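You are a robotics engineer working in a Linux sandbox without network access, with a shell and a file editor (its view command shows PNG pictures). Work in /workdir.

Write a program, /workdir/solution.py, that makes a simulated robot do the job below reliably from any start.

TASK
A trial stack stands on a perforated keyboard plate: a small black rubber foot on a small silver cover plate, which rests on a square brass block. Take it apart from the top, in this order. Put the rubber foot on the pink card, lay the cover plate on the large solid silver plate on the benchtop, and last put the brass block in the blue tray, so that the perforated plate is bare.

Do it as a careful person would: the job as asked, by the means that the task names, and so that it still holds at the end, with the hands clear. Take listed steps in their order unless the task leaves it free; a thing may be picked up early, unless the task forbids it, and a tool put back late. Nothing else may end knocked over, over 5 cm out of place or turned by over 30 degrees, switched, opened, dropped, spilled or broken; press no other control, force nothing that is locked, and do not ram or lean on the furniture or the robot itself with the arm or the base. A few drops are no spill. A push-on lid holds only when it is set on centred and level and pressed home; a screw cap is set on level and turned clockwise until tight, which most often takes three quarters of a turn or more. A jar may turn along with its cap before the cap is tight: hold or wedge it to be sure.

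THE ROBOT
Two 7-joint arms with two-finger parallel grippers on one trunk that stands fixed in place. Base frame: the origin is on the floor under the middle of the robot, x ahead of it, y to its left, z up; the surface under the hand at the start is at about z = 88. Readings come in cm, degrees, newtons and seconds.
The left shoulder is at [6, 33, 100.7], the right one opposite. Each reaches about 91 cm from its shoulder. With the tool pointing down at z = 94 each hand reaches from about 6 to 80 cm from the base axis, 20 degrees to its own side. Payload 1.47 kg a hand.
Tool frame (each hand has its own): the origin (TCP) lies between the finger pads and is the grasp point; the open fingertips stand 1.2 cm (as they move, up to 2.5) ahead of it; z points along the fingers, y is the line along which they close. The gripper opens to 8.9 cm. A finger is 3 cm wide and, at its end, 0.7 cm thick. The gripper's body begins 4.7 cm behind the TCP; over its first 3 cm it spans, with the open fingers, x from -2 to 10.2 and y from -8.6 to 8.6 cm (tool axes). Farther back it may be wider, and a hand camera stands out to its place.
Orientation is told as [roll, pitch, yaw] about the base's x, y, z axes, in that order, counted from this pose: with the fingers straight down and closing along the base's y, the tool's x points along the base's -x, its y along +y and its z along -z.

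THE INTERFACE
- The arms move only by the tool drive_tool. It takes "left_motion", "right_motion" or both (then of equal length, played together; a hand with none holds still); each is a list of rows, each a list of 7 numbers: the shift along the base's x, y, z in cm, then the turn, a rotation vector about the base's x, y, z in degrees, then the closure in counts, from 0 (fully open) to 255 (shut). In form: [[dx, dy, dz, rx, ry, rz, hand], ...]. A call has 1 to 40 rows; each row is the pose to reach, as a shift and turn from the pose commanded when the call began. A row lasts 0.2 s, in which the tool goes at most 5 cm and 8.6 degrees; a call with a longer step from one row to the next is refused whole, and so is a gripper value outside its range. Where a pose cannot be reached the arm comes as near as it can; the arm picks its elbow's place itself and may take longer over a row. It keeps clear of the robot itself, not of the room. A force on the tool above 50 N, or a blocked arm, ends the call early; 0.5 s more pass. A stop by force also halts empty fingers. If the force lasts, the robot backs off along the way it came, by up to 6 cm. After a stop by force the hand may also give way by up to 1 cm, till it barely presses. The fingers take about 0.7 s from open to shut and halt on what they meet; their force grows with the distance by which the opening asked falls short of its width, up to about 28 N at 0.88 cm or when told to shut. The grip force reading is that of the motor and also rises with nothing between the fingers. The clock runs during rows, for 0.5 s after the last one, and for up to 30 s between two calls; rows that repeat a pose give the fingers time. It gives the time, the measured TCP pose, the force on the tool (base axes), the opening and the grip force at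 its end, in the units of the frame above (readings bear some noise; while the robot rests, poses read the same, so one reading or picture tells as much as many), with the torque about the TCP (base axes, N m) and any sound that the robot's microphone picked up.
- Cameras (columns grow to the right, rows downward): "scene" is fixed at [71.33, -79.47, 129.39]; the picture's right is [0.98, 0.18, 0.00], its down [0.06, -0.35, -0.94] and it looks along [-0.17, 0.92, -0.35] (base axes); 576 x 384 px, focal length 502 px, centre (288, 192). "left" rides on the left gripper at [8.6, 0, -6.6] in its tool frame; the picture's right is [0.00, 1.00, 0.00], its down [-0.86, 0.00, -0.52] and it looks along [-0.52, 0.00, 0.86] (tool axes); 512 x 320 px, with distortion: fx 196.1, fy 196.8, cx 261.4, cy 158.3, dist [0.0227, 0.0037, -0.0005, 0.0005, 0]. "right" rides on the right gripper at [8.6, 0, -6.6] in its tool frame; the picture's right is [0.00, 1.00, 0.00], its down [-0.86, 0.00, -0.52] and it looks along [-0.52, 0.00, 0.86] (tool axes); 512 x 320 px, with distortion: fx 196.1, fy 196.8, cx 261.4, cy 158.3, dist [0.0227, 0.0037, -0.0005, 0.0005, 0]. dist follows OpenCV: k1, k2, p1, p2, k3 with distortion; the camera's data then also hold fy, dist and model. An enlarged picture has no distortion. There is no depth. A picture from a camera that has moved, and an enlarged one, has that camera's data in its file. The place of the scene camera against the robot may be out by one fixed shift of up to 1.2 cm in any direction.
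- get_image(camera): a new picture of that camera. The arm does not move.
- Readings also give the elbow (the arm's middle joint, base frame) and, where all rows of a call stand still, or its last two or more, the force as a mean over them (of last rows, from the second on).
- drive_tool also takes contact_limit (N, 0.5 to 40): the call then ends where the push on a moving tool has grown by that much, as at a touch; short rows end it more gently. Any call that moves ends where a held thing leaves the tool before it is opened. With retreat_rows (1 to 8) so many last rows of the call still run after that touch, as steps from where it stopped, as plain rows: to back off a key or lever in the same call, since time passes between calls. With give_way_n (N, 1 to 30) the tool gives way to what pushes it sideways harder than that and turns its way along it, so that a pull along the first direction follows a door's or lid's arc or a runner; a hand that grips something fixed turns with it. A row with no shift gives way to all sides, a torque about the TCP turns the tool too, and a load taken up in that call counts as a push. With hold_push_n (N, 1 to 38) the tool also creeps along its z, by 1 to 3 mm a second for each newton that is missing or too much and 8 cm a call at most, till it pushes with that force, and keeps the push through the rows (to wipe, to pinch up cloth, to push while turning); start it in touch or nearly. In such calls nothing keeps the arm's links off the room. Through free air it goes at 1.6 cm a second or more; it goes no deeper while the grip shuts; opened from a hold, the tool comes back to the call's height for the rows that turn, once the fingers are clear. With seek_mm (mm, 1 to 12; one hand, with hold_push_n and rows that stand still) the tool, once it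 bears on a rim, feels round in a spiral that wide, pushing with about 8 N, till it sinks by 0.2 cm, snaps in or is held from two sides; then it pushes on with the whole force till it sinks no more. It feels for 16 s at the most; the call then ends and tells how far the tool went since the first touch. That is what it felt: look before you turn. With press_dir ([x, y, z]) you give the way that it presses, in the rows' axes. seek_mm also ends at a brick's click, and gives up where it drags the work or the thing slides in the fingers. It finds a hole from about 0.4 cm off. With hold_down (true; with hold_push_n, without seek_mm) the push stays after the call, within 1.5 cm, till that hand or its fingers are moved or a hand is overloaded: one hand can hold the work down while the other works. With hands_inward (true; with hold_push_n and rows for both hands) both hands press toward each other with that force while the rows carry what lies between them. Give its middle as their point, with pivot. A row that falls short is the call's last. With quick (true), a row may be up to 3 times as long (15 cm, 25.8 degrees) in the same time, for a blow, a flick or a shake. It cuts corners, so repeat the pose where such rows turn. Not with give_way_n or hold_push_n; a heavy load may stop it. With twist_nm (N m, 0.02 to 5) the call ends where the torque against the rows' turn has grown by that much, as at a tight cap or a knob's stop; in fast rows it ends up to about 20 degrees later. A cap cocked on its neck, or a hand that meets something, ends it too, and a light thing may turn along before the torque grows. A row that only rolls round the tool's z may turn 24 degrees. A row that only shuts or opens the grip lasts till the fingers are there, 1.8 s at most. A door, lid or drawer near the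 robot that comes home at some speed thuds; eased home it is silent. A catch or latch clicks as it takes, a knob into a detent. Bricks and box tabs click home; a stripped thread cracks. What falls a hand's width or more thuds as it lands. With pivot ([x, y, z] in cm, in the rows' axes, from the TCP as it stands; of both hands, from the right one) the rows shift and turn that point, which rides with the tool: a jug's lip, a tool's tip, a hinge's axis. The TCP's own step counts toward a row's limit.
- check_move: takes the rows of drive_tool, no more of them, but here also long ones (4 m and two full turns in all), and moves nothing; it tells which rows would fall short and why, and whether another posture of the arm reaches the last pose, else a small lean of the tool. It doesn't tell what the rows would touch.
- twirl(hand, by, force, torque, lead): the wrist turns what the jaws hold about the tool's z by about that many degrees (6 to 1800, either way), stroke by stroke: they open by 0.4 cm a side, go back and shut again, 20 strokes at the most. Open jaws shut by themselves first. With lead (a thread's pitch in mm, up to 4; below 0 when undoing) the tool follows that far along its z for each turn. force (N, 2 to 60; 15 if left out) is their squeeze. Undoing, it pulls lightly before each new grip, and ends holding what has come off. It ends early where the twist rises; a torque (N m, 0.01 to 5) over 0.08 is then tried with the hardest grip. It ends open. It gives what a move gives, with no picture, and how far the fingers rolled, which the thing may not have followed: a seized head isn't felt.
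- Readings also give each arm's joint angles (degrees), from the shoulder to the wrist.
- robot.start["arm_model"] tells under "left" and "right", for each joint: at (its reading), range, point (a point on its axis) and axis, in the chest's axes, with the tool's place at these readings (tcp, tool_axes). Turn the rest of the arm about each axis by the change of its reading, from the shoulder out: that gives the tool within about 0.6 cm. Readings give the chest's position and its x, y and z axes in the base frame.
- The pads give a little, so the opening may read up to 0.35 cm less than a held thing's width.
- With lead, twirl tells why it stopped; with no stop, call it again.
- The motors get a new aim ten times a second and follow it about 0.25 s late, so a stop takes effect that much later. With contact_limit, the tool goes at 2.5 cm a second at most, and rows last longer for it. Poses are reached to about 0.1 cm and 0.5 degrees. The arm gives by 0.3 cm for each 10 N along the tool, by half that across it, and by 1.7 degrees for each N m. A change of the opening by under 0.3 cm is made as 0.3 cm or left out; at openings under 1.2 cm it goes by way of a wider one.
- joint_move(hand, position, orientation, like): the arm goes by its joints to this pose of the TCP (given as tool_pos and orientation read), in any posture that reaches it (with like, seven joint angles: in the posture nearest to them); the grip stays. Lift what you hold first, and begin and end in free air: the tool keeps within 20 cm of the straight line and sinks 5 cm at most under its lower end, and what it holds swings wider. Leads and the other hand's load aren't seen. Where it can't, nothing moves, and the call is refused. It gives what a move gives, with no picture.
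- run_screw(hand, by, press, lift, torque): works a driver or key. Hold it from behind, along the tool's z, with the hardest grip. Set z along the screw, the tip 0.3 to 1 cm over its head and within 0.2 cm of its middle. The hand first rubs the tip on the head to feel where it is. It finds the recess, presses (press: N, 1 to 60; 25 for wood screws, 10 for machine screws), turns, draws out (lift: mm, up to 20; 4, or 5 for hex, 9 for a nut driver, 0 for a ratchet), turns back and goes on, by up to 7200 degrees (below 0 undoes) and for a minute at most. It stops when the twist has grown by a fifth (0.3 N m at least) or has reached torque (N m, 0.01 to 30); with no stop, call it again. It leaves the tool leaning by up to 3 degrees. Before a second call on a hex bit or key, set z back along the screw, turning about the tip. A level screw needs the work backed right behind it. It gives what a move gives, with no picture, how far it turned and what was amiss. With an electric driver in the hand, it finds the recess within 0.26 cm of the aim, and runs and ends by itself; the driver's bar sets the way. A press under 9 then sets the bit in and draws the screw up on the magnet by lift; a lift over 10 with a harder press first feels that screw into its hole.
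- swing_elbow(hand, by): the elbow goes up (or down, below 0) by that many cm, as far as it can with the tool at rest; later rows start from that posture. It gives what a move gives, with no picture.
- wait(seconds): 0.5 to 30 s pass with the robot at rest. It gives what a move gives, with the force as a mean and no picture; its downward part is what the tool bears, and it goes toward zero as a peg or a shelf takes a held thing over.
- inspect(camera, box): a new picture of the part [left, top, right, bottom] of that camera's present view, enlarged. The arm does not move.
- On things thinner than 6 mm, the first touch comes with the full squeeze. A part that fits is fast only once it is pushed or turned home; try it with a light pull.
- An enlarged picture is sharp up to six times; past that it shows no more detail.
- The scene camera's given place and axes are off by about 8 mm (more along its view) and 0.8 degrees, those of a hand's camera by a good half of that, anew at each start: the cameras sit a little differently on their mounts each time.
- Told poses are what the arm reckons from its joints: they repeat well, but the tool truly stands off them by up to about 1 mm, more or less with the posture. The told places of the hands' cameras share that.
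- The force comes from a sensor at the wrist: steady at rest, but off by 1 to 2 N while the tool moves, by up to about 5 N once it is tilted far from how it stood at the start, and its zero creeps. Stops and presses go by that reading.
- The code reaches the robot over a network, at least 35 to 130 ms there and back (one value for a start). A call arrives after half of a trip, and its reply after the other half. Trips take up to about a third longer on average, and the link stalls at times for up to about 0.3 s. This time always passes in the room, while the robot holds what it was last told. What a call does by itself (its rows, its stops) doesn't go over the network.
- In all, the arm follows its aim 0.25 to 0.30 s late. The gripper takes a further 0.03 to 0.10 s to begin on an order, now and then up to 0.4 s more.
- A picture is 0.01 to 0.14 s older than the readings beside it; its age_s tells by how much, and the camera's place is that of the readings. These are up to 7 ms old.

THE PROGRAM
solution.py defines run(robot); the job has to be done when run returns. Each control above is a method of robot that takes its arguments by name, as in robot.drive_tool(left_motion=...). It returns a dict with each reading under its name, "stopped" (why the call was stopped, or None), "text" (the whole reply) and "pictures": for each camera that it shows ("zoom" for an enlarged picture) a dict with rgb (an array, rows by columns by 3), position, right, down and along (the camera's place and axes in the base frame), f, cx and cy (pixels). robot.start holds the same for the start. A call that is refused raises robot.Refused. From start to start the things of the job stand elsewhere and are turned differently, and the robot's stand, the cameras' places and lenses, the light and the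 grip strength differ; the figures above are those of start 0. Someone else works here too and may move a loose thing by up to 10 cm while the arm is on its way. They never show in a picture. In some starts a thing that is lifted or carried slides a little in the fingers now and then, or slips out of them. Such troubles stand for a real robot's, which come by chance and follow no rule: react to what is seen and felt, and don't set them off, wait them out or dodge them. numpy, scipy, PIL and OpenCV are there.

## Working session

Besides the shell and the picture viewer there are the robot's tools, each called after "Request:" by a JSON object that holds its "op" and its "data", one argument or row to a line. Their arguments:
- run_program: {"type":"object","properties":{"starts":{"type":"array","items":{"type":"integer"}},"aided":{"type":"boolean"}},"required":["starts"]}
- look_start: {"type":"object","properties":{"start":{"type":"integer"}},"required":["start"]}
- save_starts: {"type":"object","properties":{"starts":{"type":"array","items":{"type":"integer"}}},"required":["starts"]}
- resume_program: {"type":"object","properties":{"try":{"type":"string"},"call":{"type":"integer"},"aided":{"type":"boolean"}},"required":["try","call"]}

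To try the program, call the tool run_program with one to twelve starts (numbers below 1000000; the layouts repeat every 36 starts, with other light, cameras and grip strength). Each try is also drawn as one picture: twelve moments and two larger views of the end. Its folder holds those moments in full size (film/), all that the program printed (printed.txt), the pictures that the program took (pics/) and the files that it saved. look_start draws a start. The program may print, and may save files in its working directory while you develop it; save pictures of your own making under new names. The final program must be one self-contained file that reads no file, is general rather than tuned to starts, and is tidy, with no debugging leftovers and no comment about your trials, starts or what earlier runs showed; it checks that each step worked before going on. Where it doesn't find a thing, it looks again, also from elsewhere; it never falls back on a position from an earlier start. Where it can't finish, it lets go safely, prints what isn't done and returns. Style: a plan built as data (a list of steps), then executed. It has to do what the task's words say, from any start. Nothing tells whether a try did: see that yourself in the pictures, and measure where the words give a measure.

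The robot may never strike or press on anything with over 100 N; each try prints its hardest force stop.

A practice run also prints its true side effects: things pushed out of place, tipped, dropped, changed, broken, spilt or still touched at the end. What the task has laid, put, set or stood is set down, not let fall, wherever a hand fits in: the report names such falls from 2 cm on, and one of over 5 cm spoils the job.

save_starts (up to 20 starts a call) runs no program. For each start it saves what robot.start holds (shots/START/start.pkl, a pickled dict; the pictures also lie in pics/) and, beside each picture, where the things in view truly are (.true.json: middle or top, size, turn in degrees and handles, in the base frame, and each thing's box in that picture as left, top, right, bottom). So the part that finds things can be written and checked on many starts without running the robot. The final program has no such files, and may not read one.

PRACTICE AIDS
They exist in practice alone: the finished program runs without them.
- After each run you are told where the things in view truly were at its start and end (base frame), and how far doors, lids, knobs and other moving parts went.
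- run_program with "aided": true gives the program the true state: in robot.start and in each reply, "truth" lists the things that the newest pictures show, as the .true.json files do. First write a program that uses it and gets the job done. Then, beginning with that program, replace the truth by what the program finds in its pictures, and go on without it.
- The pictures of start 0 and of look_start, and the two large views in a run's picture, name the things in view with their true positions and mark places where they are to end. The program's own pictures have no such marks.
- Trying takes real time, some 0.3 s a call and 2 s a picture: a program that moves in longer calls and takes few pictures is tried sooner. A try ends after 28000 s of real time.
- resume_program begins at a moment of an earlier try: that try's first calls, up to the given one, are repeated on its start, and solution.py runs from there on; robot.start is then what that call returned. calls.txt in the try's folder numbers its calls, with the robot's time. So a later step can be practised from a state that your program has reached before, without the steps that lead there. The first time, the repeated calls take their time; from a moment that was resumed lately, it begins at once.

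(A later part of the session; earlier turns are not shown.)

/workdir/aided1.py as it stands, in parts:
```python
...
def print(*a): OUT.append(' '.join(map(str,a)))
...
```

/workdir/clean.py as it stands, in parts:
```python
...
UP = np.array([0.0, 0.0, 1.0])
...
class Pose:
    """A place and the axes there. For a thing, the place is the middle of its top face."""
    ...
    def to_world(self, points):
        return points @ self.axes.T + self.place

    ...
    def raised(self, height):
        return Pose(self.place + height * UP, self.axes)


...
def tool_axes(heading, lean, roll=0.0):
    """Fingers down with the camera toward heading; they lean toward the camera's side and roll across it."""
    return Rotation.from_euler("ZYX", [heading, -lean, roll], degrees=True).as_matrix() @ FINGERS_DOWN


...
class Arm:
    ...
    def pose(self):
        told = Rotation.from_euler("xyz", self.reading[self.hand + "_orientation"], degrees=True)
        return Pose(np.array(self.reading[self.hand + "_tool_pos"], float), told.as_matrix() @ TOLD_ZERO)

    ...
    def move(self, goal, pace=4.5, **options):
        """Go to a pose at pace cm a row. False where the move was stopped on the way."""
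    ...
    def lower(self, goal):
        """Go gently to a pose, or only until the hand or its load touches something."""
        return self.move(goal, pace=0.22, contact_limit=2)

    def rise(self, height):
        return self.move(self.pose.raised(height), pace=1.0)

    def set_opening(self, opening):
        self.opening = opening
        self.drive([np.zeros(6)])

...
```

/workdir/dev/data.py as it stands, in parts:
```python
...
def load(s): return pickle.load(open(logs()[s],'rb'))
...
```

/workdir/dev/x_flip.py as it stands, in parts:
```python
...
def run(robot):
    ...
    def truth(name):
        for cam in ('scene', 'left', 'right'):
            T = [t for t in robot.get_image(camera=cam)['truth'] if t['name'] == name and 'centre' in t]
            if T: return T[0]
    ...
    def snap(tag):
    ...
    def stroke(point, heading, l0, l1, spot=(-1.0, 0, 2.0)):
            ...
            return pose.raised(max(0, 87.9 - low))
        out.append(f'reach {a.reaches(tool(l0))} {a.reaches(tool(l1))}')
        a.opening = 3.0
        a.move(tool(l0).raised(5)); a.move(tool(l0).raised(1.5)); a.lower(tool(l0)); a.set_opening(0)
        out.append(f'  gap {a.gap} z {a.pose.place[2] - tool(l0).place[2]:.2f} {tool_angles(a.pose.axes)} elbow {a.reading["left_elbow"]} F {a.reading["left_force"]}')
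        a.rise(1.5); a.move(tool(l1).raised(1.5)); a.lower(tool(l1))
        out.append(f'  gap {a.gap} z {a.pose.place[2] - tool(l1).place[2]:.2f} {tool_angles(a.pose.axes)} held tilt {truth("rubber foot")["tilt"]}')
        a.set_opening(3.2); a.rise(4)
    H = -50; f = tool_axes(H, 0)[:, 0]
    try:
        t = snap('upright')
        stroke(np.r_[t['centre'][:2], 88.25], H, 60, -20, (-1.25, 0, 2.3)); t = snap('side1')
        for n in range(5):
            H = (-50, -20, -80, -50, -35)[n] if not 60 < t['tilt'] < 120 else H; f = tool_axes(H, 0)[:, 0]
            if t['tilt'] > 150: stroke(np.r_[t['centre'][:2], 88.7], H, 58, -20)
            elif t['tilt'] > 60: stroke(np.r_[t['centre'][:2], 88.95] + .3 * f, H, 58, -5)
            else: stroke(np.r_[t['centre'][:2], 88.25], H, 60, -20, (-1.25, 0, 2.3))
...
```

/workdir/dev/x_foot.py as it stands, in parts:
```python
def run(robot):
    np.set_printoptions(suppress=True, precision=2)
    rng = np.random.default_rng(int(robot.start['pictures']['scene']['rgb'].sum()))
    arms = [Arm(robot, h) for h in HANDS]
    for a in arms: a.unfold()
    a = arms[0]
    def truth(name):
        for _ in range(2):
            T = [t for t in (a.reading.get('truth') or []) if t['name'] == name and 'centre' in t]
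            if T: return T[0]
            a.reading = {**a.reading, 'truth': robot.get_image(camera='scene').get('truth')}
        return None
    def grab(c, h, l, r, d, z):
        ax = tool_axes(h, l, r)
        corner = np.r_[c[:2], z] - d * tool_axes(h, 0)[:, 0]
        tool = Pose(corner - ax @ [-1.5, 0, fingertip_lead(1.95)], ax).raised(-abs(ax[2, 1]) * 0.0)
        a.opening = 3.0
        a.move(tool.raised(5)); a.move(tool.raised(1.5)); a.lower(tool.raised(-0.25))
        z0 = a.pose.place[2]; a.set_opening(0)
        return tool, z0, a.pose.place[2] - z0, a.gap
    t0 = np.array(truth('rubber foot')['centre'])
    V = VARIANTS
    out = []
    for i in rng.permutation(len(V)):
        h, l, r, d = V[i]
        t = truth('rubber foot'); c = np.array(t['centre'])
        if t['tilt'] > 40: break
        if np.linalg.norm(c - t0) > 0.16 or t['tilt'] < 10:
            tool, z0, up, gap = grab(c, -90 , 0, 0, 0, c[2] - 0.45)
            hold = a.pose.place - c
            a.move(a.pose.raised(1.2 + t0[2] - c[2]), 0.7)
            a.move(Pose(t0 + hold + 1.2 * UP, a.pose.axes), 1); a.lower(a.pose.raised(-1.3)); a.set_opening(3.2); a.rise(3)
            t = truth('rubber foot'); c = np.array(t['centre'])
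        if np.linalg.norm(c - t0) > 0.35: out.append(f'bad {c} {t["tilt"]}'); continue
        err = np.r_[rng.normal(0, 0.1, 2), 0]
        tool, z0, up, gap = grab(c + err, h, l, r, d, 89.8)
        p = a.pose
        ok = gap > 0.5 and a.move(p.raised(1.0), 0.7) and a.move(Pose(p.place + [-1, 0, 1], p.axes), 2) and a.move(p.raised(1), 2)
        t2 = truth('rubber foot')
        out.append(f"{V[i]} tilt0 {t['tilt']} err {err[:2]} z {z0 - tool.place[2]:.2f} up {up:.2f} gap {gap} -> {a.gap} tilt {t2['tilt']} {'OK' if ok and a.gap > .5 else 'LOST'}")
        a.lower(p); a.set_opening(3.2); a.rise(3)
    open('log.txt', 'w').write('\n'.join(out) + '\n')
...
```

```bash
cd /workdir && cat runs/013_start*/log.txt | grep -v "reach True True" | cut -c1-100
```

```text
upright [53.6, 12.9, 88.4] tilt 0 yaw -91.0
  gap 1.8 z 0.10 [-50.2  60.2   0.1] elbow [19.71, 55.5, 114.71] F [-0.1, 0.2, 3.6]
  gap 1.8 z 0.10 [-49.9 -19.8   0. ] held tilt 80
side1 [54.6, 11.7, 88.4] tilt 180 yaw 176.0
  gap 1.8 z 0.07 [-50.2  57.9   0. ] elbow [11.89, 31.9, 129.8] F [-0.1, 0.2, 0.9]
  gap 1.8 z 0.12 [-50.3 -19.8   0. ] held tilt 102
n0 H-50 [53.8, 12.6, 88.4] tilt 180 yaw -173.0
  gap 1.8 z 0.04 [-20.1  58.1   0.2] elbow [11.7, 20.29, 127.01] F [-0.6, 1.0, 0.1]
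  gap 1.8 z 0.12 [-20.  -20.1  -0.1] held tilt 102
n1 H-20 [52.6, 13.0, 88.4] tilt 180 yaw -173.0
  gap 1.84 z 0.05 [-79.8  57.9  -0.3] elbow [15.62, 35.59, 128.71] F [0.6, 0.1, 2.0]
  gap 1.84 z 0.10 [-79.9 -20.1  -0.1] held tilt 102
n2 H-80 [52.2, 14.2, 88.4] tilt 180 yaw -155.0
  gap 1.84 z 0.06 [-49.9  57.7   0. ] elbow [8.7, 30.41, 130.19] F [0.3, 0.3, 1.3]
  gap 1.84 z 0.11 [-50.2 -19.6   0.1] held tilt 103
n3 H-50 [51.6, 15.2, 88.4] tilt 180 yaw -172.0
  gap 1.84 z 0.06 [-35.5  58.1  -0. ] elbow [5.69, 27.2, 129.9] F [0.0, 0.9, 0.8]
  gap 1.84 z 0.10 [-35.  -19.9   0.1] held tilt 102
n4 H-35 [50.6, 15.9, 88.4] tilt 180 yaw -172.0
upright [76.5, 14.4, 90.4] tilt 16 yaw -90.0
reach True False
  gap 1.76 z 2.25 [-50.3  60.5   0.2] elbow [27.8, 42.01, 118.91] F [0.8, 0.1, 3.3]
  gap 1.76 z 2.69 [-50.    8.3   0.8] held tilt 31
side1 [76.2, 14.8, 90.4] tilt 16 yaw -77.0
reach True False
  gap 1.73 z 2.15 [-50.4  60.1   0.4] elbow [27.42, 41.6, 119.49] F [-1.0, 0.8, 2.9]
  gap 0.0 z 1.81 [-50.1  20.   -0.4] held tilt 111
n0 H-50 [76.4, 11.3, 89.3] tilt 95 yaw 156.0
reach True False
  gap 0.0 z 1.72 [-50.   58.2  -0.2] elbow [28.7, 39.8, 118.71] F [0.3, 0.1, 2.0]
  gap 0.0 z 1.96 [-50.   10.1  -0. ] held tilt 115
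n1 H-50 [76.5, 11.7, 89.1] tilt 134 yaw 118.0
reach True False
  gap 0.0 z 1.44 [-80.7  58.2   0.6] elbow [32.0, 38.59, 114.09] F [-0.4, 0.2, -0.2]
  gap 0.0 z 1.78 [-80.   15.1   0.5] held tilt 180
n2 H-80 [75.2, 11.4, 88.7] tilt 180 yaw 91.0
reach True False
  gap 0.0 z 1.72 [-49.6  58.1  -0.1] elbow [28.0, 40.81, 119.09] F [0.0, -0.1, -0.3]
  gap 0.0 z 2.00 [-50.    6.7  -0.1] held tilt 180
n3 H-50 [75.2, 11.4, 88.7] tilt 180 yaw 91.0
reach True False
  gap 0.0 z 1.94 [-35.   58.   -0.3] elbow [28.29, 39.7, 119.3] F [0.1, 0.3, 0.1]
  gap 0.0 z 1.91 [-35.    5.7  -0.2] held tilt 180
n4 H-35 [75.2, 11.4, 88.7] tilt 180 yaw 91.0
upright [71.5, -0.6, 90.4] tilt 16 yaw -90.0
reach True False
  gap 1.89 z 2.03 [-49.9  60.2   0.1] elbow [30.32, 37.71, 117.3] F [0.4, -1.0, 3.7]
  gap 1.8 z 2.47 [-50.    9.1   0.4] held tilt 31
side1 [71.1, -0.7, 90.4] tilt 0 yaw -73.0
reach True False
  gap 1.8 z 2.06 [-49.4  60.1  -0.9] elbow [30.18, 37.81, 117.3] F [0.4, -0.3, 1.7]
  gap 1.77 z 2.75 [-49.6   8.8   0.3] held tilt 50
n0 H-50 [70.6, -0.3, 90.4] tilt 0 yaw -68.0
reach True False
  gap 1.71 z 2.10 [-20.6  59.9   0.5] elbow [21.18, 18.3, 121.7] F [-0.4, -1.1, 3.0]
  gap 1.71 z 2.68 [-20.2   7.1  -0. ] held tilt 30
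n1 H-20 [70.4, -0.4, 90.4] tilt 0 yaw -55.0
reach True False
  gap 0.0 z 2.01 [-80.2  60.    0.1] elbow [27.5, 25.29, 119.81] F [0.6, 0.7, 3.8]
  gap 0.0 z 2.08 [-80.1   8.7   0.3] held tilt 0
n2 H-80 [66.0, -5.2, 88.4] tilt 0 yaw 76.0
reach True False
  gap 1.83 z 0.14 [-50.3  60.1   0.4] elbow [21.39, 21.91, 123.6] F [1.2, 0.0, 1.6]
  gap 1.83 z 1.33 [-50.    3.    0.2] held tilt 56
n3 H-50 [64.9, -4.3, 88.4] tilt 0 yaw 81.0
reach True False
  gap 1.83 z 0.07 [-35.2  60.   -0. ] elbow [29.29, 31.4, 119.11] F [1.0, 0.1, 1.4]
  gap 1.8 z 1.31 [-35.1   0.5  -0. ] held tilt 59
n4 H-35 [63.4, -3.6, 88.4] tilt 0 yaw 99.0
```

```bash
cd /workdir && python3 - <<'E'
s=open('dev/x_flip.py').read()
a=s.index("    H = -50; f =")
s=s[:a]+'''    def roll(point, heading, l0, l1, delta, fwd, down, spot=(-1.0, 0, 2.05)):
        def tool(lean):
            axes = tool_axes(heading, lean); pose = Pose(point - axes @ spot, axes)
            low = min(pose.to_world(np.array([x, 0, 2.55]))[2] for x in (-1.5, 1.5))
            return pose.raised(max(0, 87.9 - low))
        f = tool_axes(heading, 0)[:, 0]
        a.opening = 3.0
        a.move(tool(l0).raised(5)); a.move(tool(l0).raised(1.5)); a.lower(tool(l0)); a.set_opening(0)
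        g0 = a.gap
        a.rise(1.5); a.move(tool(l1).raised(1.5)); t0 = truth("rubber foot")["tilt"]
        if delta is not None: a.set_opening(a.gap + delta)
        g1, f1 = a.gap, a.reading['left_gripper_force']
        a.lower(tool(l1)); p = a.pose; t1 = truth("rubber foot")["tilt"]; F1 = a.reading['left_force']
        a.move(Pose(p.place + fwd * f - down * UP, p.axes), 0.15); t2 = truth("rubber foot")["tilt"]; F2 = a.reading['left_force']
        a.set_opening(3.2); a.rise(4); t = truth("rubber foot")
        out.append(f"l1 {l1} delta {delta} fwd {fwd} down {down}: gap {g0}->{g1} grip {f1} pinch z {p.to_world(np.array(spot))[2]:.2f} tilt {t0} {t1} {t2} -> {t['tilt']} F {F1} {F2} card {truth('index card')['centre']}")
        return t
    try:
        t = truth('rubber foot')
        for v in VARIANTS:
            c = np.array(t['centre']); H = -50 if (c - card) @ tool_axes(-50, 0)[:, 0] < 1 else 50
            if np.linalg.norm(c - card) > 2.5:
                ax = tool_axes(0, 0); tool = Pose(np.r_[c[:2], 90.5], ax)
                a.opening = 3; a.move(tool.raised(4)); a.move(tool.raised(1.5)); a.lower(tool); a.set_opening(0); a.rise(1)
                a.move(Pose(a.pose.place + (card - c) * [1, 1, 0] - 1.5 * tool_axes(-50, 0)[:, 0], ax), 2); a.lower(a.pose.raised(-1.2)); a.set_opening(3.2); a.rise(4); t = truth('rubber foot')
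            if t['tilt'] < 60:
                stroke(np.r_[t['centre'][:2], 88.25], -50, 60, -20, (-1.25, 0, 2.3)); t = truth('rubber foot'); del out[-3:]
            if t['tilt'] > 150: t = roll(np.r_[t['centre'][:2], 88.7], -50, 58, *v)
    finally:
        open('log.txt', 'w').write('\\n'.join(out) + '\\n')
VARIANTS = [(-8, 0.0, 1.3, .3), (-8, 0.1, 1.3, .3), (-8, -0.2, 1.3, .3), (-8, None, 1.3, .35), (-3, 0.05, 1.5, .45), (-12, 0.05, 1.2, .15)]
'''
open('dev/x_roll.py','w').write(s)
E
cat clean.py dev/x_roll.py > solution.py
```

```text
(no output)
```

Request:
{"op": "run_program", "data": {
  "starts": [0],
  "aided": true
}}

```text
start 0: the program ran to its end; ended at 195 s after 130 calls; force stops 0; side effects: spare foot tipped; job card was pushed out of place; picture: runs/014_start0/film.png
truly, at the start (base frame, cm): rubber foot middle [71.5, 9.4, 90.4], turned -90.0 degrees; index card middle [53.5, 13.0, 88.0], turned -90.0 degrees; arrow key cover plate middle [71.5, 9.3, 89.9], turned -90.0 degrees; short base plate middle [80.7, -8.6, 88.1], turned -91.0 degrees; brass case foot middle [71.5, 9.2, 89.0], turned -90.0 degrees; finished parts tray top [47.7, -11.4, 88.3], turned -143.0 degrees; finished parts tray middle [47.7, -11.4, 89.0], turned -143.0 degrees; red test key middle [65.0, -33.6, 91.5], slid to -0.0 (shut 0.0, open 0.4); yellow test key middle [65.0, -36.0, 91.5], slid to -0.0 (shut 0.0, open 0.4); divider strip middle [75.0, 24.3, 88.1], turned -91.0 degrees; key tester middle [68.0, -38.0, 89.4], turned -90.0 degrees; number-pad switch plate middle [80.0, 9.4, 88.1], turned -89.0 degrees
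truly, at the end (base frame, cm): rubber foot middle [52.9, 15.2, 88.4], turned 122.0 degrees; index card middle [57.2, 9.3, 88.0], turned -90.0 degrees; arrow key cover plate middle [71.6, 9.3, 89.8], turned -90.0 degrees; short base plate middle [80.7, -8.6, 88.1], turned -91.0 degrees; brass case foot middle [71.5, 9.2, 89.0], turned -90.0 degrees; finished parts tray top [47.7, -11.4, 88.3], turned -143.0 degrees; number-pad switch plate middle [80.0, 9.4, 88.1], turned -89.0 degrees; finished parts tray middle [47.7, -11.4, 89.0], turned -143.0 degrees; divider strip middle [75.0, 24.3, 88.1], turned -91.0 degrees; five-light frame plate middle [76.4, 44.0, 88.2], turned -91.0 degrees; yellow test key middle [65.0, -36.0, 91.5], slid to -0.0 (shut 0.0, open 0.4); red test key middle [65.0, -33.6, 91.5], slid to -0.0 (shut 0.0, open 0.4); key tester middle [68.0, -38.0, 89.4], turned -90.0 degrees
truly, parts that move: red test key slides from 0 (shut) to 4 (open) mm: -0 at the start, -0 to -0 on the way, -0 at the end; yellow test key slides from 0 (shut) to 4 (open) mm: -0 at the start, -0 to -0 on the way, -0 at the end
```

```bash
cd /workdir && cat runs/014_start*/log.txt
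```

```text
l1 -8 delta 0.0 fwd 1.3 down 0.3: gap 1.8->1.8 grip 0.0 pinch z 88.87 tilt 114 180 180 -> 180 F [-0.3, 0.2, 0.4] [-2.0, 2.0, 5.6] card [54.3, 12.4, 88.0]
l1 -8 delta 0.1 fwd 1.3 down 0.3: gap 1.8->1.88 grip 0.1 pinch z 88.85 tilt 114 180 180 -> 180 F [-0.6, 0.2, 0.5] [-2.1, 2.2, 5.5] card [55.1, 11.6, 88.0]
l1 -8 delta -0.2 fwd 1.3 down 0.3: gap 1.84->1.92 grip 6.3 pinch z 89.17 tilt 114 113 95 -> 95 F [-0.2, 0.1, 0.0] [-1.1, 1.6, 3.3] card [55.6, 11.0, 88.0]
l1 -8 delta None fwd 1.3 down 0.35: gap 1.84->1.84 grip 27.9 pinch z 89.13 tilt 114 114 113 -> 180 F [0.1, 0.0, 0.1] [-2.6, 2.0, 6.9] card [56.3, 10.4, 88.0]
l1 -3 delta 0.05 fwd 1.5 down 0.45: gap 1.8->1.8 grip 0.0 pinch z 89.23 tilt 119 179 179 -> 180 F [-0.4, 0.1, 0.3] [-2.8, 2.3, 8.2] card [57.2, 9.3, 88.0]
l1 -12 delta 0.05 fwd 1.2 down 0.15: gap 1.8->1.88 grip 0.1 pinch z 89.10 tilt 111 177 179 -> 179 F [-0.3, -0.1, 0.4] [-0.3, 0.4, -0.3] card [57.2, 9.3, 88.0]
```

```bash
cd /workdir && python3 - <<'E'
import pickle,numpy as np,cv2
S=pickle.load(open('runs/013_start0/shots.pkl','rb'))+pickle.load(open('runs/012_start6/shots.pkl','rb'))
Z=[s for s in S if s[1]=='oblique']
print({k:(v.shape if k=='rgb' else v) for k,v in Z[0][4].items()}, len(Z))
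sel=[0,1,2,3,4,5,21,22,23,24,25,26]
T=[]
for i in sel:
    im=Z[i][4]['rgb']; h,w=im.shape[:2]; im=im[:,w//2-h//2:w//2+h//2]; im=cv2.resize(np.uint8(255*(im/255.)**.6),(280,280),interpolation=cv2.INTER_AREA); cv2.putText(im,str(Z[i][2]['tilt']),(4,18),0,.6,(255,255,0)); T.append(im)
cv2.imwrite('v/z.png',np.vstack([np.hstack(T[:6]),np.hstack(T[6:])])[...,::-1])
E
```

```text
{'position': array([61.02,  4.08, 98.14]), 'right': array([-0.7671, -0.6414, -0.0009]), 'down': array([-0.4837,  0.5776,  0.6577]), 'along': array([-0.4214,  0.5049, -0.7533]), 'f': 1182.2, 'cx': 255.4, 'cy': -15.5, 'age_s': 0.049, 'rgb': (320, 512, 3)} 27
```

View /workdir/v/z.png

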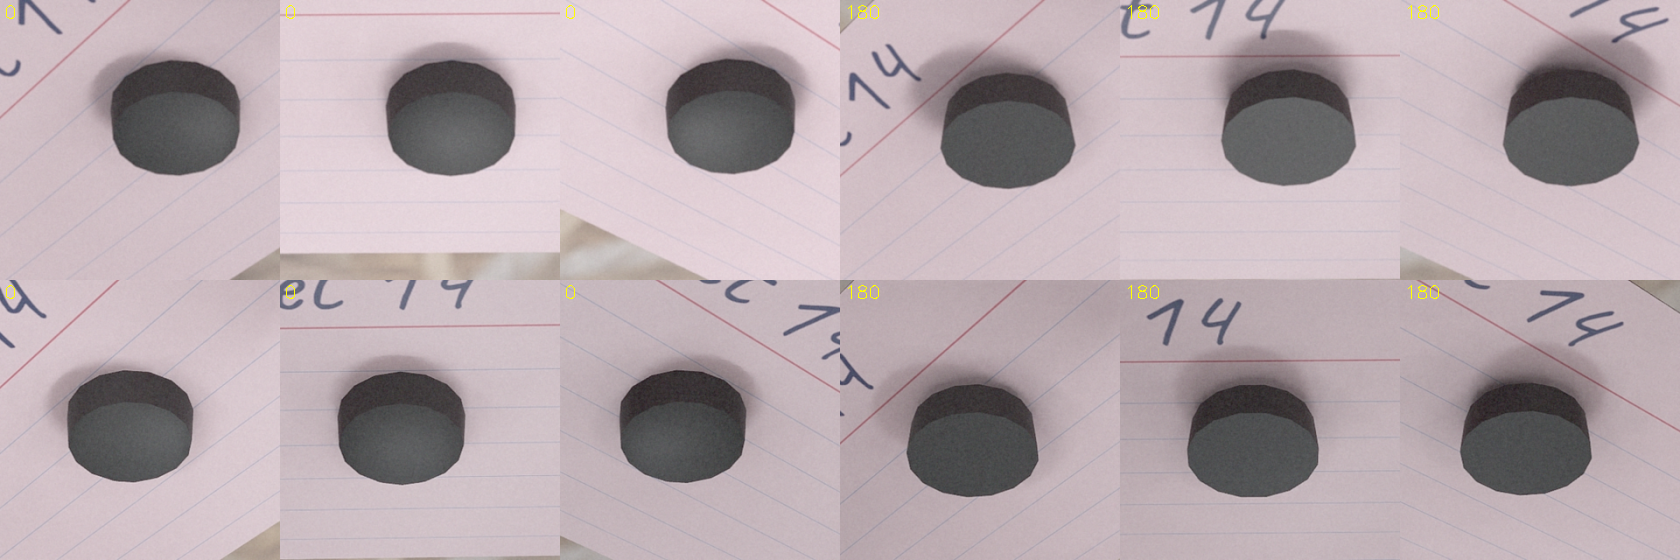

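```bash
cd /workdir && python3 - <<'E'
s=open('dev/x_flip.py').read()
a=s.index("    H = -50; f =")
s=s[:a]+'''    rng = np.random.default_rng(int(robot.start['pictures']['scene']['rgb'].sum()))
    def roll(point, heading, l0, l1, shut, fwd, down, spot):
        point = point + np.r_[rng.normal(0, .12, 2), 0]
        def tool(lean):
            axes = tool_axes(heading, lean); pose = Pose(point - axes @ spot, axes)
            low = min(pose.to_world(np.array([x, 0, 2.55]))[2] for x in (-1.5, 1.5))
            return pose.raised(max(0, 87.9 - low))
        f = tool_axes(heading, 0)[:, 0]
        a.opening = 3.0
        a.move(tool(l0).raised(5)); a.move(tool(l0).raised(1.5)); a.lower(tool(l0)); a.set_opening(shut)
        g0, f1 = a.gap, a.reading['left_gripper_force']
        a.rise(1.5); a.move(tool(l1).raised(1.5)); t0 = truth("rubber foot")["tilt"]
        a.lower(tool(l1).raised(-.3)); p = a.pose; t1 = truth("rubber foot")["tilt"]
        if down: a.move(Pose(p.place + fwd * f - down * UP, p.axes), 0.15)
        t2 = truth("rubber foot")["tilt"]; F2 = a.reading['left_force']
        a.set_opening(3.2); a.rise(4); t = truth("rubber foot")
        out.append(f"{l0} {l1} shut {shut} fwd {fwd} down {down} {spot}: gap {g0} grip {f1} pinch z {p.to_world(np.array(spot))[2]:.2f} tilt {t0} {t1} {t2} -> {t['tilt']} F {F2} card {truth('index card')['centre'][:2]}")
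        return t
    try:
        t = truth('rubber foot'); f = tool_axes(-50, 0)[:, 0]; n = 0
        for v in VARIANTS:
            c = np.array(t['centre'])
            if np.linalg.norm(c - card) > 2.2:
                ax = tool_axes(0, 0); tool = Pose(np.r_[c[:2], 90.5], ax)
                a.opening = 3; a.move(tool.raised(4)); a.move(tool.raised(1.5)); a.lower(tool); a.set_opening(0); a.rise(1)
                a.move(Pose(a.pose.place + (card - c) * [1, 1, 0] - 1.5 * f, ax), 2); a.lower(a.pose.raised(-1.2)); a.set_opening(3.2); a.rise(4); t = truth('rubber foot')
            if t['tilt'] < 60:
                stroke(np.r_[t['centre'][:2], 88.25], -50, 60, -20, (-1.25, 0, 2.3)); t = truth('rubber foot'); del out[-3:]
            if t['tilt'] > 150: t = roll(np.r_[t['centre'][:2], 88.7], -50, *v)
            if 60 < t['tilt'] < 150:
                if n < 2: snap('side'); n += 1
                t = roll(np.r_[t['centre'][:2], 88.95] + .3 * f, -50, v[0], v[1], v[2], 0, 0, v[5])
    finally:
        open('log.txt', 'w').write('\\n'.join(out) + '\\n'); pickle.dump(shots, open('shots.pkl', 'wb'))
A, B = (-1.0, 0, 2.05), (-0.85, 0, 2.15)
VARIANTS = [(60, -10, 1.6, .3, .25, A), (60, -15, 0, 0, 0, B), (60, -12, 1.5, .2, .2, B), (60, -12, 0, 0, 0, A), (60, -10, 1.6, 0, .25, B), (60, -15, 1.5, 0, .15, B)]
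'''
open('dev/x_roll.py','w').write(s)
E
cat clean.py dev/x_roll.py > solution.py
```

```text
(no output)
```

Request:
{"op": "run_program", "data": {
  "starts": [0,6],
  "aided": true
}}

```text
start 0: the program ran to its end; ended at 193 s after 133 calls; force stops 0; side effects: spare foot tipped; picture: runs/015_start0/film.png
truly, at the start (base frame, cm): rubber foot middle [71.5, 9.4, 90.4], turned -90.0 degrees; index card middle [53.5, 13.0, 88.0], turned -90.0 degrees; arrow key cover plate middle [71.5, 9.3, 89.9], turned -90.0 degrees; short base plate middle [80.7, -8.6, 88.1], turned -91.0 degrees; brass case foot middle [71.5, 9.2, 89.0], turned -90.0 degrees; finished parts tray top [47.7, -11.4, 88.3], turned -143.0 degrees; finished parts tray middle [47.7, -11.4, 89.0], turned -143.0 degrees; red test key middle [65.0, -33.6, 91.5], slid to -0.0 (shut 0.0, open 0.4); yellow test key middle [65.0, -36.0, 91.5], slid to -0.0 (shut 0.0, open 0.4); divider strip middle [75.0, 24.3, 88.1], turned -91.0 degrees; key tester middle [68.0, -38.0, 89.4], turned -90.0 degrees; number-pad switch plate middle [80.0, 9.4, 88.1], turned -89.0 degrees
truly, at the end (base frame, cm): rubber foot middle [51.8, 15.1, 88.4], turned 173.0 degrees; index card middle [53.5, 13.2, 88.0], turned -90.0 degrees; arrow key cover plate middle [71.6, 9.3, 89.8], turned -90.0 degrees; short base plate middle [80.7, -8.6, 88.1], turned -91.0 degrees; brass case foot middle [71.5, 9.2, 89.0], turned -90.0 degrees; finished parts tray top [47.7, -11.4, 88.3], turned -143.0 degrees; finished parts tray middle [47.7, -11.4, 89.0], turned -143.0 degrees; number-pad switch plate middle [80.0, 9.4, 88.1], turned -89.0 degrees; divider strip middle [75.0, 24.3, 88.1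], turned -91.0 degrees; five-light frame plate middle [76.4, 44.0, 88.2], turned -91.0 degrees; yellow test key middle [65.0, -36.0, 91.5], slid to -0.0 (shut 0.0, open 0.4); red test key middle [65.0, -33.6, 91.5], slid to -0.0 (shut 0.0, open 0.4); key tester middle [68.0, -38.0, 89.4], turned -90.0 degrees
truly, parts that move: red test key slides from 0 (shut) to 4 (open) mm: -0 at the start, -0 to -0 on the way, -0 at the end; yellow test key slides from 0 (shut) to 4 (open) mm: -0 at the start, -0 to -0 on the way, -0 at the end

start 6: the program ran to its end; ended at 191 s after 133 calls; force stops 0; side effects: spare foot tipped; picture: runs/015_start6/film.png
truly, at the start (base frame, cm): rubber foot middle [71.5, 14.4, 90.4], turned -90.0 degrees; index card middle [53.5, 18.0, 88.0], turned -90.0 degrees; arrow key cover plate middle [71.5, 14.3, 89.9], turned -90.0 degrees; short base plate middle [80.7, -3.5, 88.1], turned -91.0 degrees; brass case foot middle [71.5, 14.3, 89.0], turned -90.0 degrees; finished parts tray top [45.3, -17.0, 88.3], turned 81.0 degrees; finished parts tray middle [45.3, -17.0, 89.0], turned 81.0 degrees; aluminium offcut middle [60.2, 71.5, 88.1], turned -26.0 degrees; red test key middle [65.0, -28.6, 91.5], slid to -0.0 (shut 0.0, open 0.4); yellow test key middle [65.0, -31.0, 91.5], slid to -0.0 (shut 0.0, open 0.4); green test key middle [65.0, -33.4, 91.5], slid to -0.0 (shut 0.0, open 0.4)
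truly, at the end (base frame, cm): rubber foot middle [51.7, 20.0, 88.4], turned 175.0 degrees; index card middle [54.1, 18.0, 88.0], turned -90.0 degrees; arrow key cover plate middle [71.5, 14.3, 89.8], turned -90.0 degrees; short base plate middle [80.7, -3.5, 88.1], turned -91.0 degrees; brass case foot middle [71.5, 14.3, 89.0], turned -90.0 degrees; finished parts tray top [45.3, -17.0, 88.3], turned 81.0 degrees; number-pad switch plate middle [80.0, 14.4, 88.1], turned -89.0 degrees; divider strip middle [75.0, 29.3, 88.1], turned -91.0 degrees; finished parts tray middle [45.3, -17.0, 89.0], turned 81.0 degrees; five-light frame plate middle [76.4, 49.1, 88.2], turned -91.0 degrees; switch tray middle [66.5, -50.0, 88.9], turned -88.0 degrees; red test key middle [65.0, -28.6, 91.5], slid to -0.0 (shut 0.0, open 0.4); key tester switch middle [69.8, -37.4, 90.8], turned to 9.0 degrees (shut 9.0, open -9.0); keycap display block middle [63.0, -66.0, 89.3], turned -90.0 degrees; key tester middle [68.0, -33.0, 89.4], turned -90.0 degrees
truly, parts that move: red test key slides from 0 (shut) to 4 (open) mm: -0 at the start, -0 to -0 on the way, -0 at the end; yellow test key slides from 0 (shut) to 4 (open) mm: -0 at the start, -0 to -0 on the way, -0 at the end; green test key slides from 0 (shut) to 4 (open) mm: -0 at the start, -0 to -0 on the way, -0 at the end; key tester switch turns from 9 (shut) to -9 (open) degrees: 9 at the start, 9 to 9 on the way, 9 at the end
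```

```bash
cd /workdir && cat runs/015_start*/log.txt
```

```text
60 -10 shut 1.6 fwd 0.3 down 0.25 (-1.0, 0, 2.05): gap 1.92 grip 5.5 pinch z 88.93 tilt 111 110 110 -> 180 F [-1.5, 1.2, 3.5] card [53.5, 12.6]
60 -15 shut 0 fwd 0 down 0 (-0.85, 0, 2.15): gap 1.84 grip 27.9 pinch z 89.03 tilt 105 105 105 -> 180 F [-0.6, 0.4, 0.4] card [53.3, 12.6]
60 -12 shut 1.5 fwd 0.2 down 0.2 (-0.85, 0, 2.15): gap 1.88 grip 10.2 pinch z 88.97 tilt 108 108 108 -> 180 F [-1.4, 1.4, 3.2] card [53.6, 12.5]
60 -12 shut 0 fwd 0 down 0 (-1.0, 0, 2.05): gap 1.8 grip 28.1 pinch z 89.09 tilt 109 109 109 -> 180 F [-0.2, 0.3, 0.2] card [53.5, 12.6]
60 -10 shut 1.6 fwd 0 down 0.25 (-0.85, 0, 2.15): gap 1.92 grip 8.2 pinch z 89.09 tilt 110 110 110 -> 180 F [-1.6, 0.5, 4.2] card [53.5, 13.0]
60 -15 shut 1.5 fwd 0 down 0.15 (-0.85, 0, 2.15): gap 1.88 grip 10.1 pinch z 89.01 tilt 105 106 106 -> 180 F [-0.7, 0.7, 2.3] card [53.5, 13.2]
60 -10 shut 1.6 fwd 0.3 down 0.25 (-1.0, 0, 2.05): gap 1.91 grip 7.8 pinch z 89.06 tilt 110 108 108 -> 180 F [-0.8, 1.0, 3.3] card [54.0, 18.0]
60 -15 shut 0 fwd 0 down 0 (-0.85, 0, 2.15): gap 1.79 grip 28.0 pinch z 88.96 tilt 103 103 103 -> 180 F [0.2, 0.4, 0.7] card [54.1, 18.1]
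60 -12 shut 1.5 fwd 0.2 down 0.2 (-0.85, 0, 2.15): gap 1.87 grip 11.6 pinch z 88.98 tilt 107 108 107 -> 180 F [-1.2, 0.7, 4.1] card [54.0, 17.9]
60 -12 shut 0 fwd 0 down 0 (-1.0, 0, 2.05): gap 1.79 grip 27.6 pinch z 89.04 tilt 108 108 108 -> 180 F [0.4, -0.2, 0.3] card [54.0, 18.0]
60 -10 shut 1.6 fwd 0 down 0.25 (-0.85, 0, 2.15): gap 1.91 grip 7.4 pinch z 88.98 tilt 110 108 108 -> 180 F [-1.0, 0.3, 4.1] card [54.0, 18.0]
60 -15 shut 1.5 fwd 0 down 0.15 (-0.85, 0, 2.15): gap 1.87 grip 10.8 pinch z 89.05 tilt 105 105 105 -> 180 F [-0.1, 0.3, 2.7] card [54.1, 18.0]
```

```bash
cd /workdir && cat build.sh && wc -l parts/*.py && cat parts/1_things.py parts/2_plan.py
```

```text
#!/bin/sh
cd /workdir; cat parts/[1-6]_*.py > clean.py
if [ "$1" = clean ]; then cp clean.py solution.py; else cat clean.py dev/hooks.py "$@" > solution.py; fi
python3 -m py_compile solution.py
  116 parts/1_things.py
   32 parts/2_plan.py
  223 parts/3_seeing.py
  144 parts/4_arm.py
  129 parts/5_grasp.py
  219 parts/6_job.py
  863 total
"""Take the trial stack apart from the top and put each of its pieces in its place.

The hand cameras are first calibrated on the grain of the bench. Each thing is then found by
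fitting its known outline and colour to pictures from several places. Every step of PLAN is
repeated until a fresh look shows the piece at rest where it belongs.

Lengths are in cm, angles in degrees, forces in newtons, all in the base frame.
"""
import itertools
from dataclasses import dataclass

import cv2
import numpy as np
from scipy import fft
from scipy.ndimage import gaussian_filter1d
from scipy.optimize import least_squares
from scipy.spatial.transform import Rotation

UP = np.array([0.0, 0.0, 1.0])
HANDS = ("left", "right")


class Trouble(Exception):
    """The job cannot go on."""


# ---------------------------------------------------------------- the things

class Shape:
    """A flat thing: the outline of its top face, its openings, thickness and colour.

    colour     (red, blue, tolerance): log ratios to green, counted from the bench's own colour
    symmetry   the turn after which it looks the same
    tops       heights over the bench at which its top face is looked for
    certainty  the least quality (0 to 2) of a fit that counts as the thing
    wall       for a container, the thickness of its wall
    """

    RASTER = 20

    def __init__(self, name, outline, thickness, colour, symmetry, tops, certainty, openings=(), wall=0):
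        self.name, self.thickness, self.colour = name, thickness, colour
        self.symmetry, self.tops, self.certainty, self.wall = symmetry, tops, certainty, wall
        self.outline = np.array(outline, float)
        self.radius = np.linalg.norm(self.outline, axis=1).max()
        rims = [self.outline] + [np.array(o, float)[::-1] for o in openings]
        points, normals = [], []
        for rim in rims:
            for a, b in zip(rim, np.roll(rim, -1, axis=0)):
                length = np.linalg.norm(b - a)
                count = max(1, round(length / 0.35))
                points += [[*(a + (b - a) * (i + 0.5) / count), 0] for i in range(count)]
                normals += [[(b - a)[1] / length, (a - b)[0] / length, 0]] * count
        self.points, self.normals = np.array(points), np.array(normals)
        self.middle = int((self.radius + 4) * self.RASTER)
        solid = np.zeros((2 * self.middle + 1,) * 2, np.uint8)
        cv2.fillPoly(solid, [np.int32(np.round(r * self.RASTER + self.middle)) for r in rims], 1)
        inward, outward = (cv2.distanceTransform(m, cv2.DIST_L2, 5) for m in (solid, 1 - solid))
        self.depths = (inward - outward) / self.RASTER

    def depth(self, points):
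        """How far points, given in the shape's own axes, lie inside it (negative outside)."""
        index = np.clip(np.round(points[..., :2] * self.RASTER).astype(int) + self.middle, 0, 2 * self.middle)
        return self.depths[index[..., 1], index[..., 0]]


def box(x0, x1, y0, y1):
    return [(x0, y0), (x1, y0), (x1, y1), (x0, y1)]


def disc(radius):
    return [(radius * np.cos(a), radius * np.sin(a)) for a in np.radians(range(0, 360, 15))]


PINK, BLUE, BRASS = (0.02, 0.15, 0.08), (-0.38, 0.42, 0.25), (0.08, -0.52, 0.33)
SILVER, BLACK = (-0.14, 0.09, 0.085), None

FOOT = Shape("rubber foot", disc(0.98), 0.8, BLACK, symmetry=0, tops=(0.9, 2.6), certainty=1.5)
COVER = Shape(
    "cover plate",
    [(-3.68, -6.77), (2.7, -6.77), (3.4, -6.48), (3.72, -5.8), (3.64, 5.75), (3.35, 6.48), (2.65, 6.77),
     (0.65, 6.77), (0.65, 6.2), (-1.27, 6.2), (-1.27, 6.77), (-3.0, 6.77), (-3.48, 6.55), (-3.68, 6.05)],
    0.3, SILVER, symmetry=360, tops=(0.4, 1.2, 2.0), certainty=1.0,
    openings=[box(-3.22, 2.62, -0.07, 5.77),
              [(-3.18, -5.75), (2.65, -5.75), (2.65, -3.73), (0.75, -3.7), (0.72, -1.85), (-1.26, -1.85),
               (-1.33, -3.73), (-3.18, -3.73)]])
BLOCK = Shape("brass block", box(-2, 2, -2, 2), 1.4, BRASS, symmetry=90, tops=(1.6, 2.6), certainty=1.3)
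CARD = Shape("pink card", box(-3.8, 3.8, -6.35, 6.35), 0.0, PINK, symmetry=180, tops=(0.0,), certainty=1.3)
PLATE = Shape(
    "solid plate",
    [(-11.65, -8.25), (11.7, -8.4), (11.7, -3.25), (10.9, -3.25), (10.9, -1.4), (10.35, -1.4), (10.35, 0.55),
     (9.45, 0.55), (9.4, 5.2), (7.5, 5.2), (7.5, 7.6), (7.0, 8.2), (-9.6, 8.3), (-11.55, 6.4)],
    0.3, SILVER, symmetry=360, tops=(0.3,), certainty=1.15)
TRAY = Shape("blue tray", box(-6.5, 6.5, -5.5, 5.5), 2.0, BLUE, symmetry=180, tops=(2.0,), certainty=1.25, wall=0.5)


@dataclass
class Pose:
    """A place and the axes there. For a thing, the place is the middle of its top face."""
    place: np.ndarray
    axes: np.ndarray

    def to_world(self, points):
        return points @ self.axes.T + self.place

    def to_own(self, points):
        return (points - self.place) @ self.axes

    def raised(self, height):
        return Pose(self.place + height * UP, self.axes)


def turn(vector):
    return Rotation.from_rotvec(vector, degrees=True).as_matrix()


# ---------------------------------------------------------------- the plan

@dataclass(frozen=True)
class Grip:
    """A way to hold a thing, in the thing's own axes."""
    spots: tuple        # points of the top face that may come between the pads, best first
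    headings: tuple     # directions that the flat of the fingers may take
    width: float        # of the thing between the pads
    gaps: tuple         # the range of finger gaps that shows a good hold
    openings: tuple     # to come down with, best first
    level: float        # at which the pads bear, under the top face
    depth: float        # of the fingertips under the top face
    penalty: float = 0.0


@dataclass(frozen=True)
class Step:
    thing: Shape
    goal: Shape
    grips: tuple


PLAN = [
    Step(FOOT, CARD, (Grip(((0, 0),), tuple(range(0, 360, 15)), 1.95, (0.5, 2.4), (3.0, 2.5), 0.65, 0.9),)),
    Step(COVER, PLATE, (Grip(((0, -0.8),), (90, 270), 7.36, (6.8, 7.9), (8.88,), 0.15, 1.15),
                        Grip(((0.3, -6.26),), (0, 180), 1.0, (0.6, 1.5), (2.2,), 0.15, 0.75, penalty=25))),
    Step(BLOCK, TRAY, (Grip(((0, 0), (1.2, 0), (-1.2, 0), (0, 1.2), (0, -1.2)), (0, 90, 180, 270),
                            4.0, (3.5, 4.7), (5.8, 4.8), 0.85, 1.55),)),
]
ATTEMPTS = 10
```

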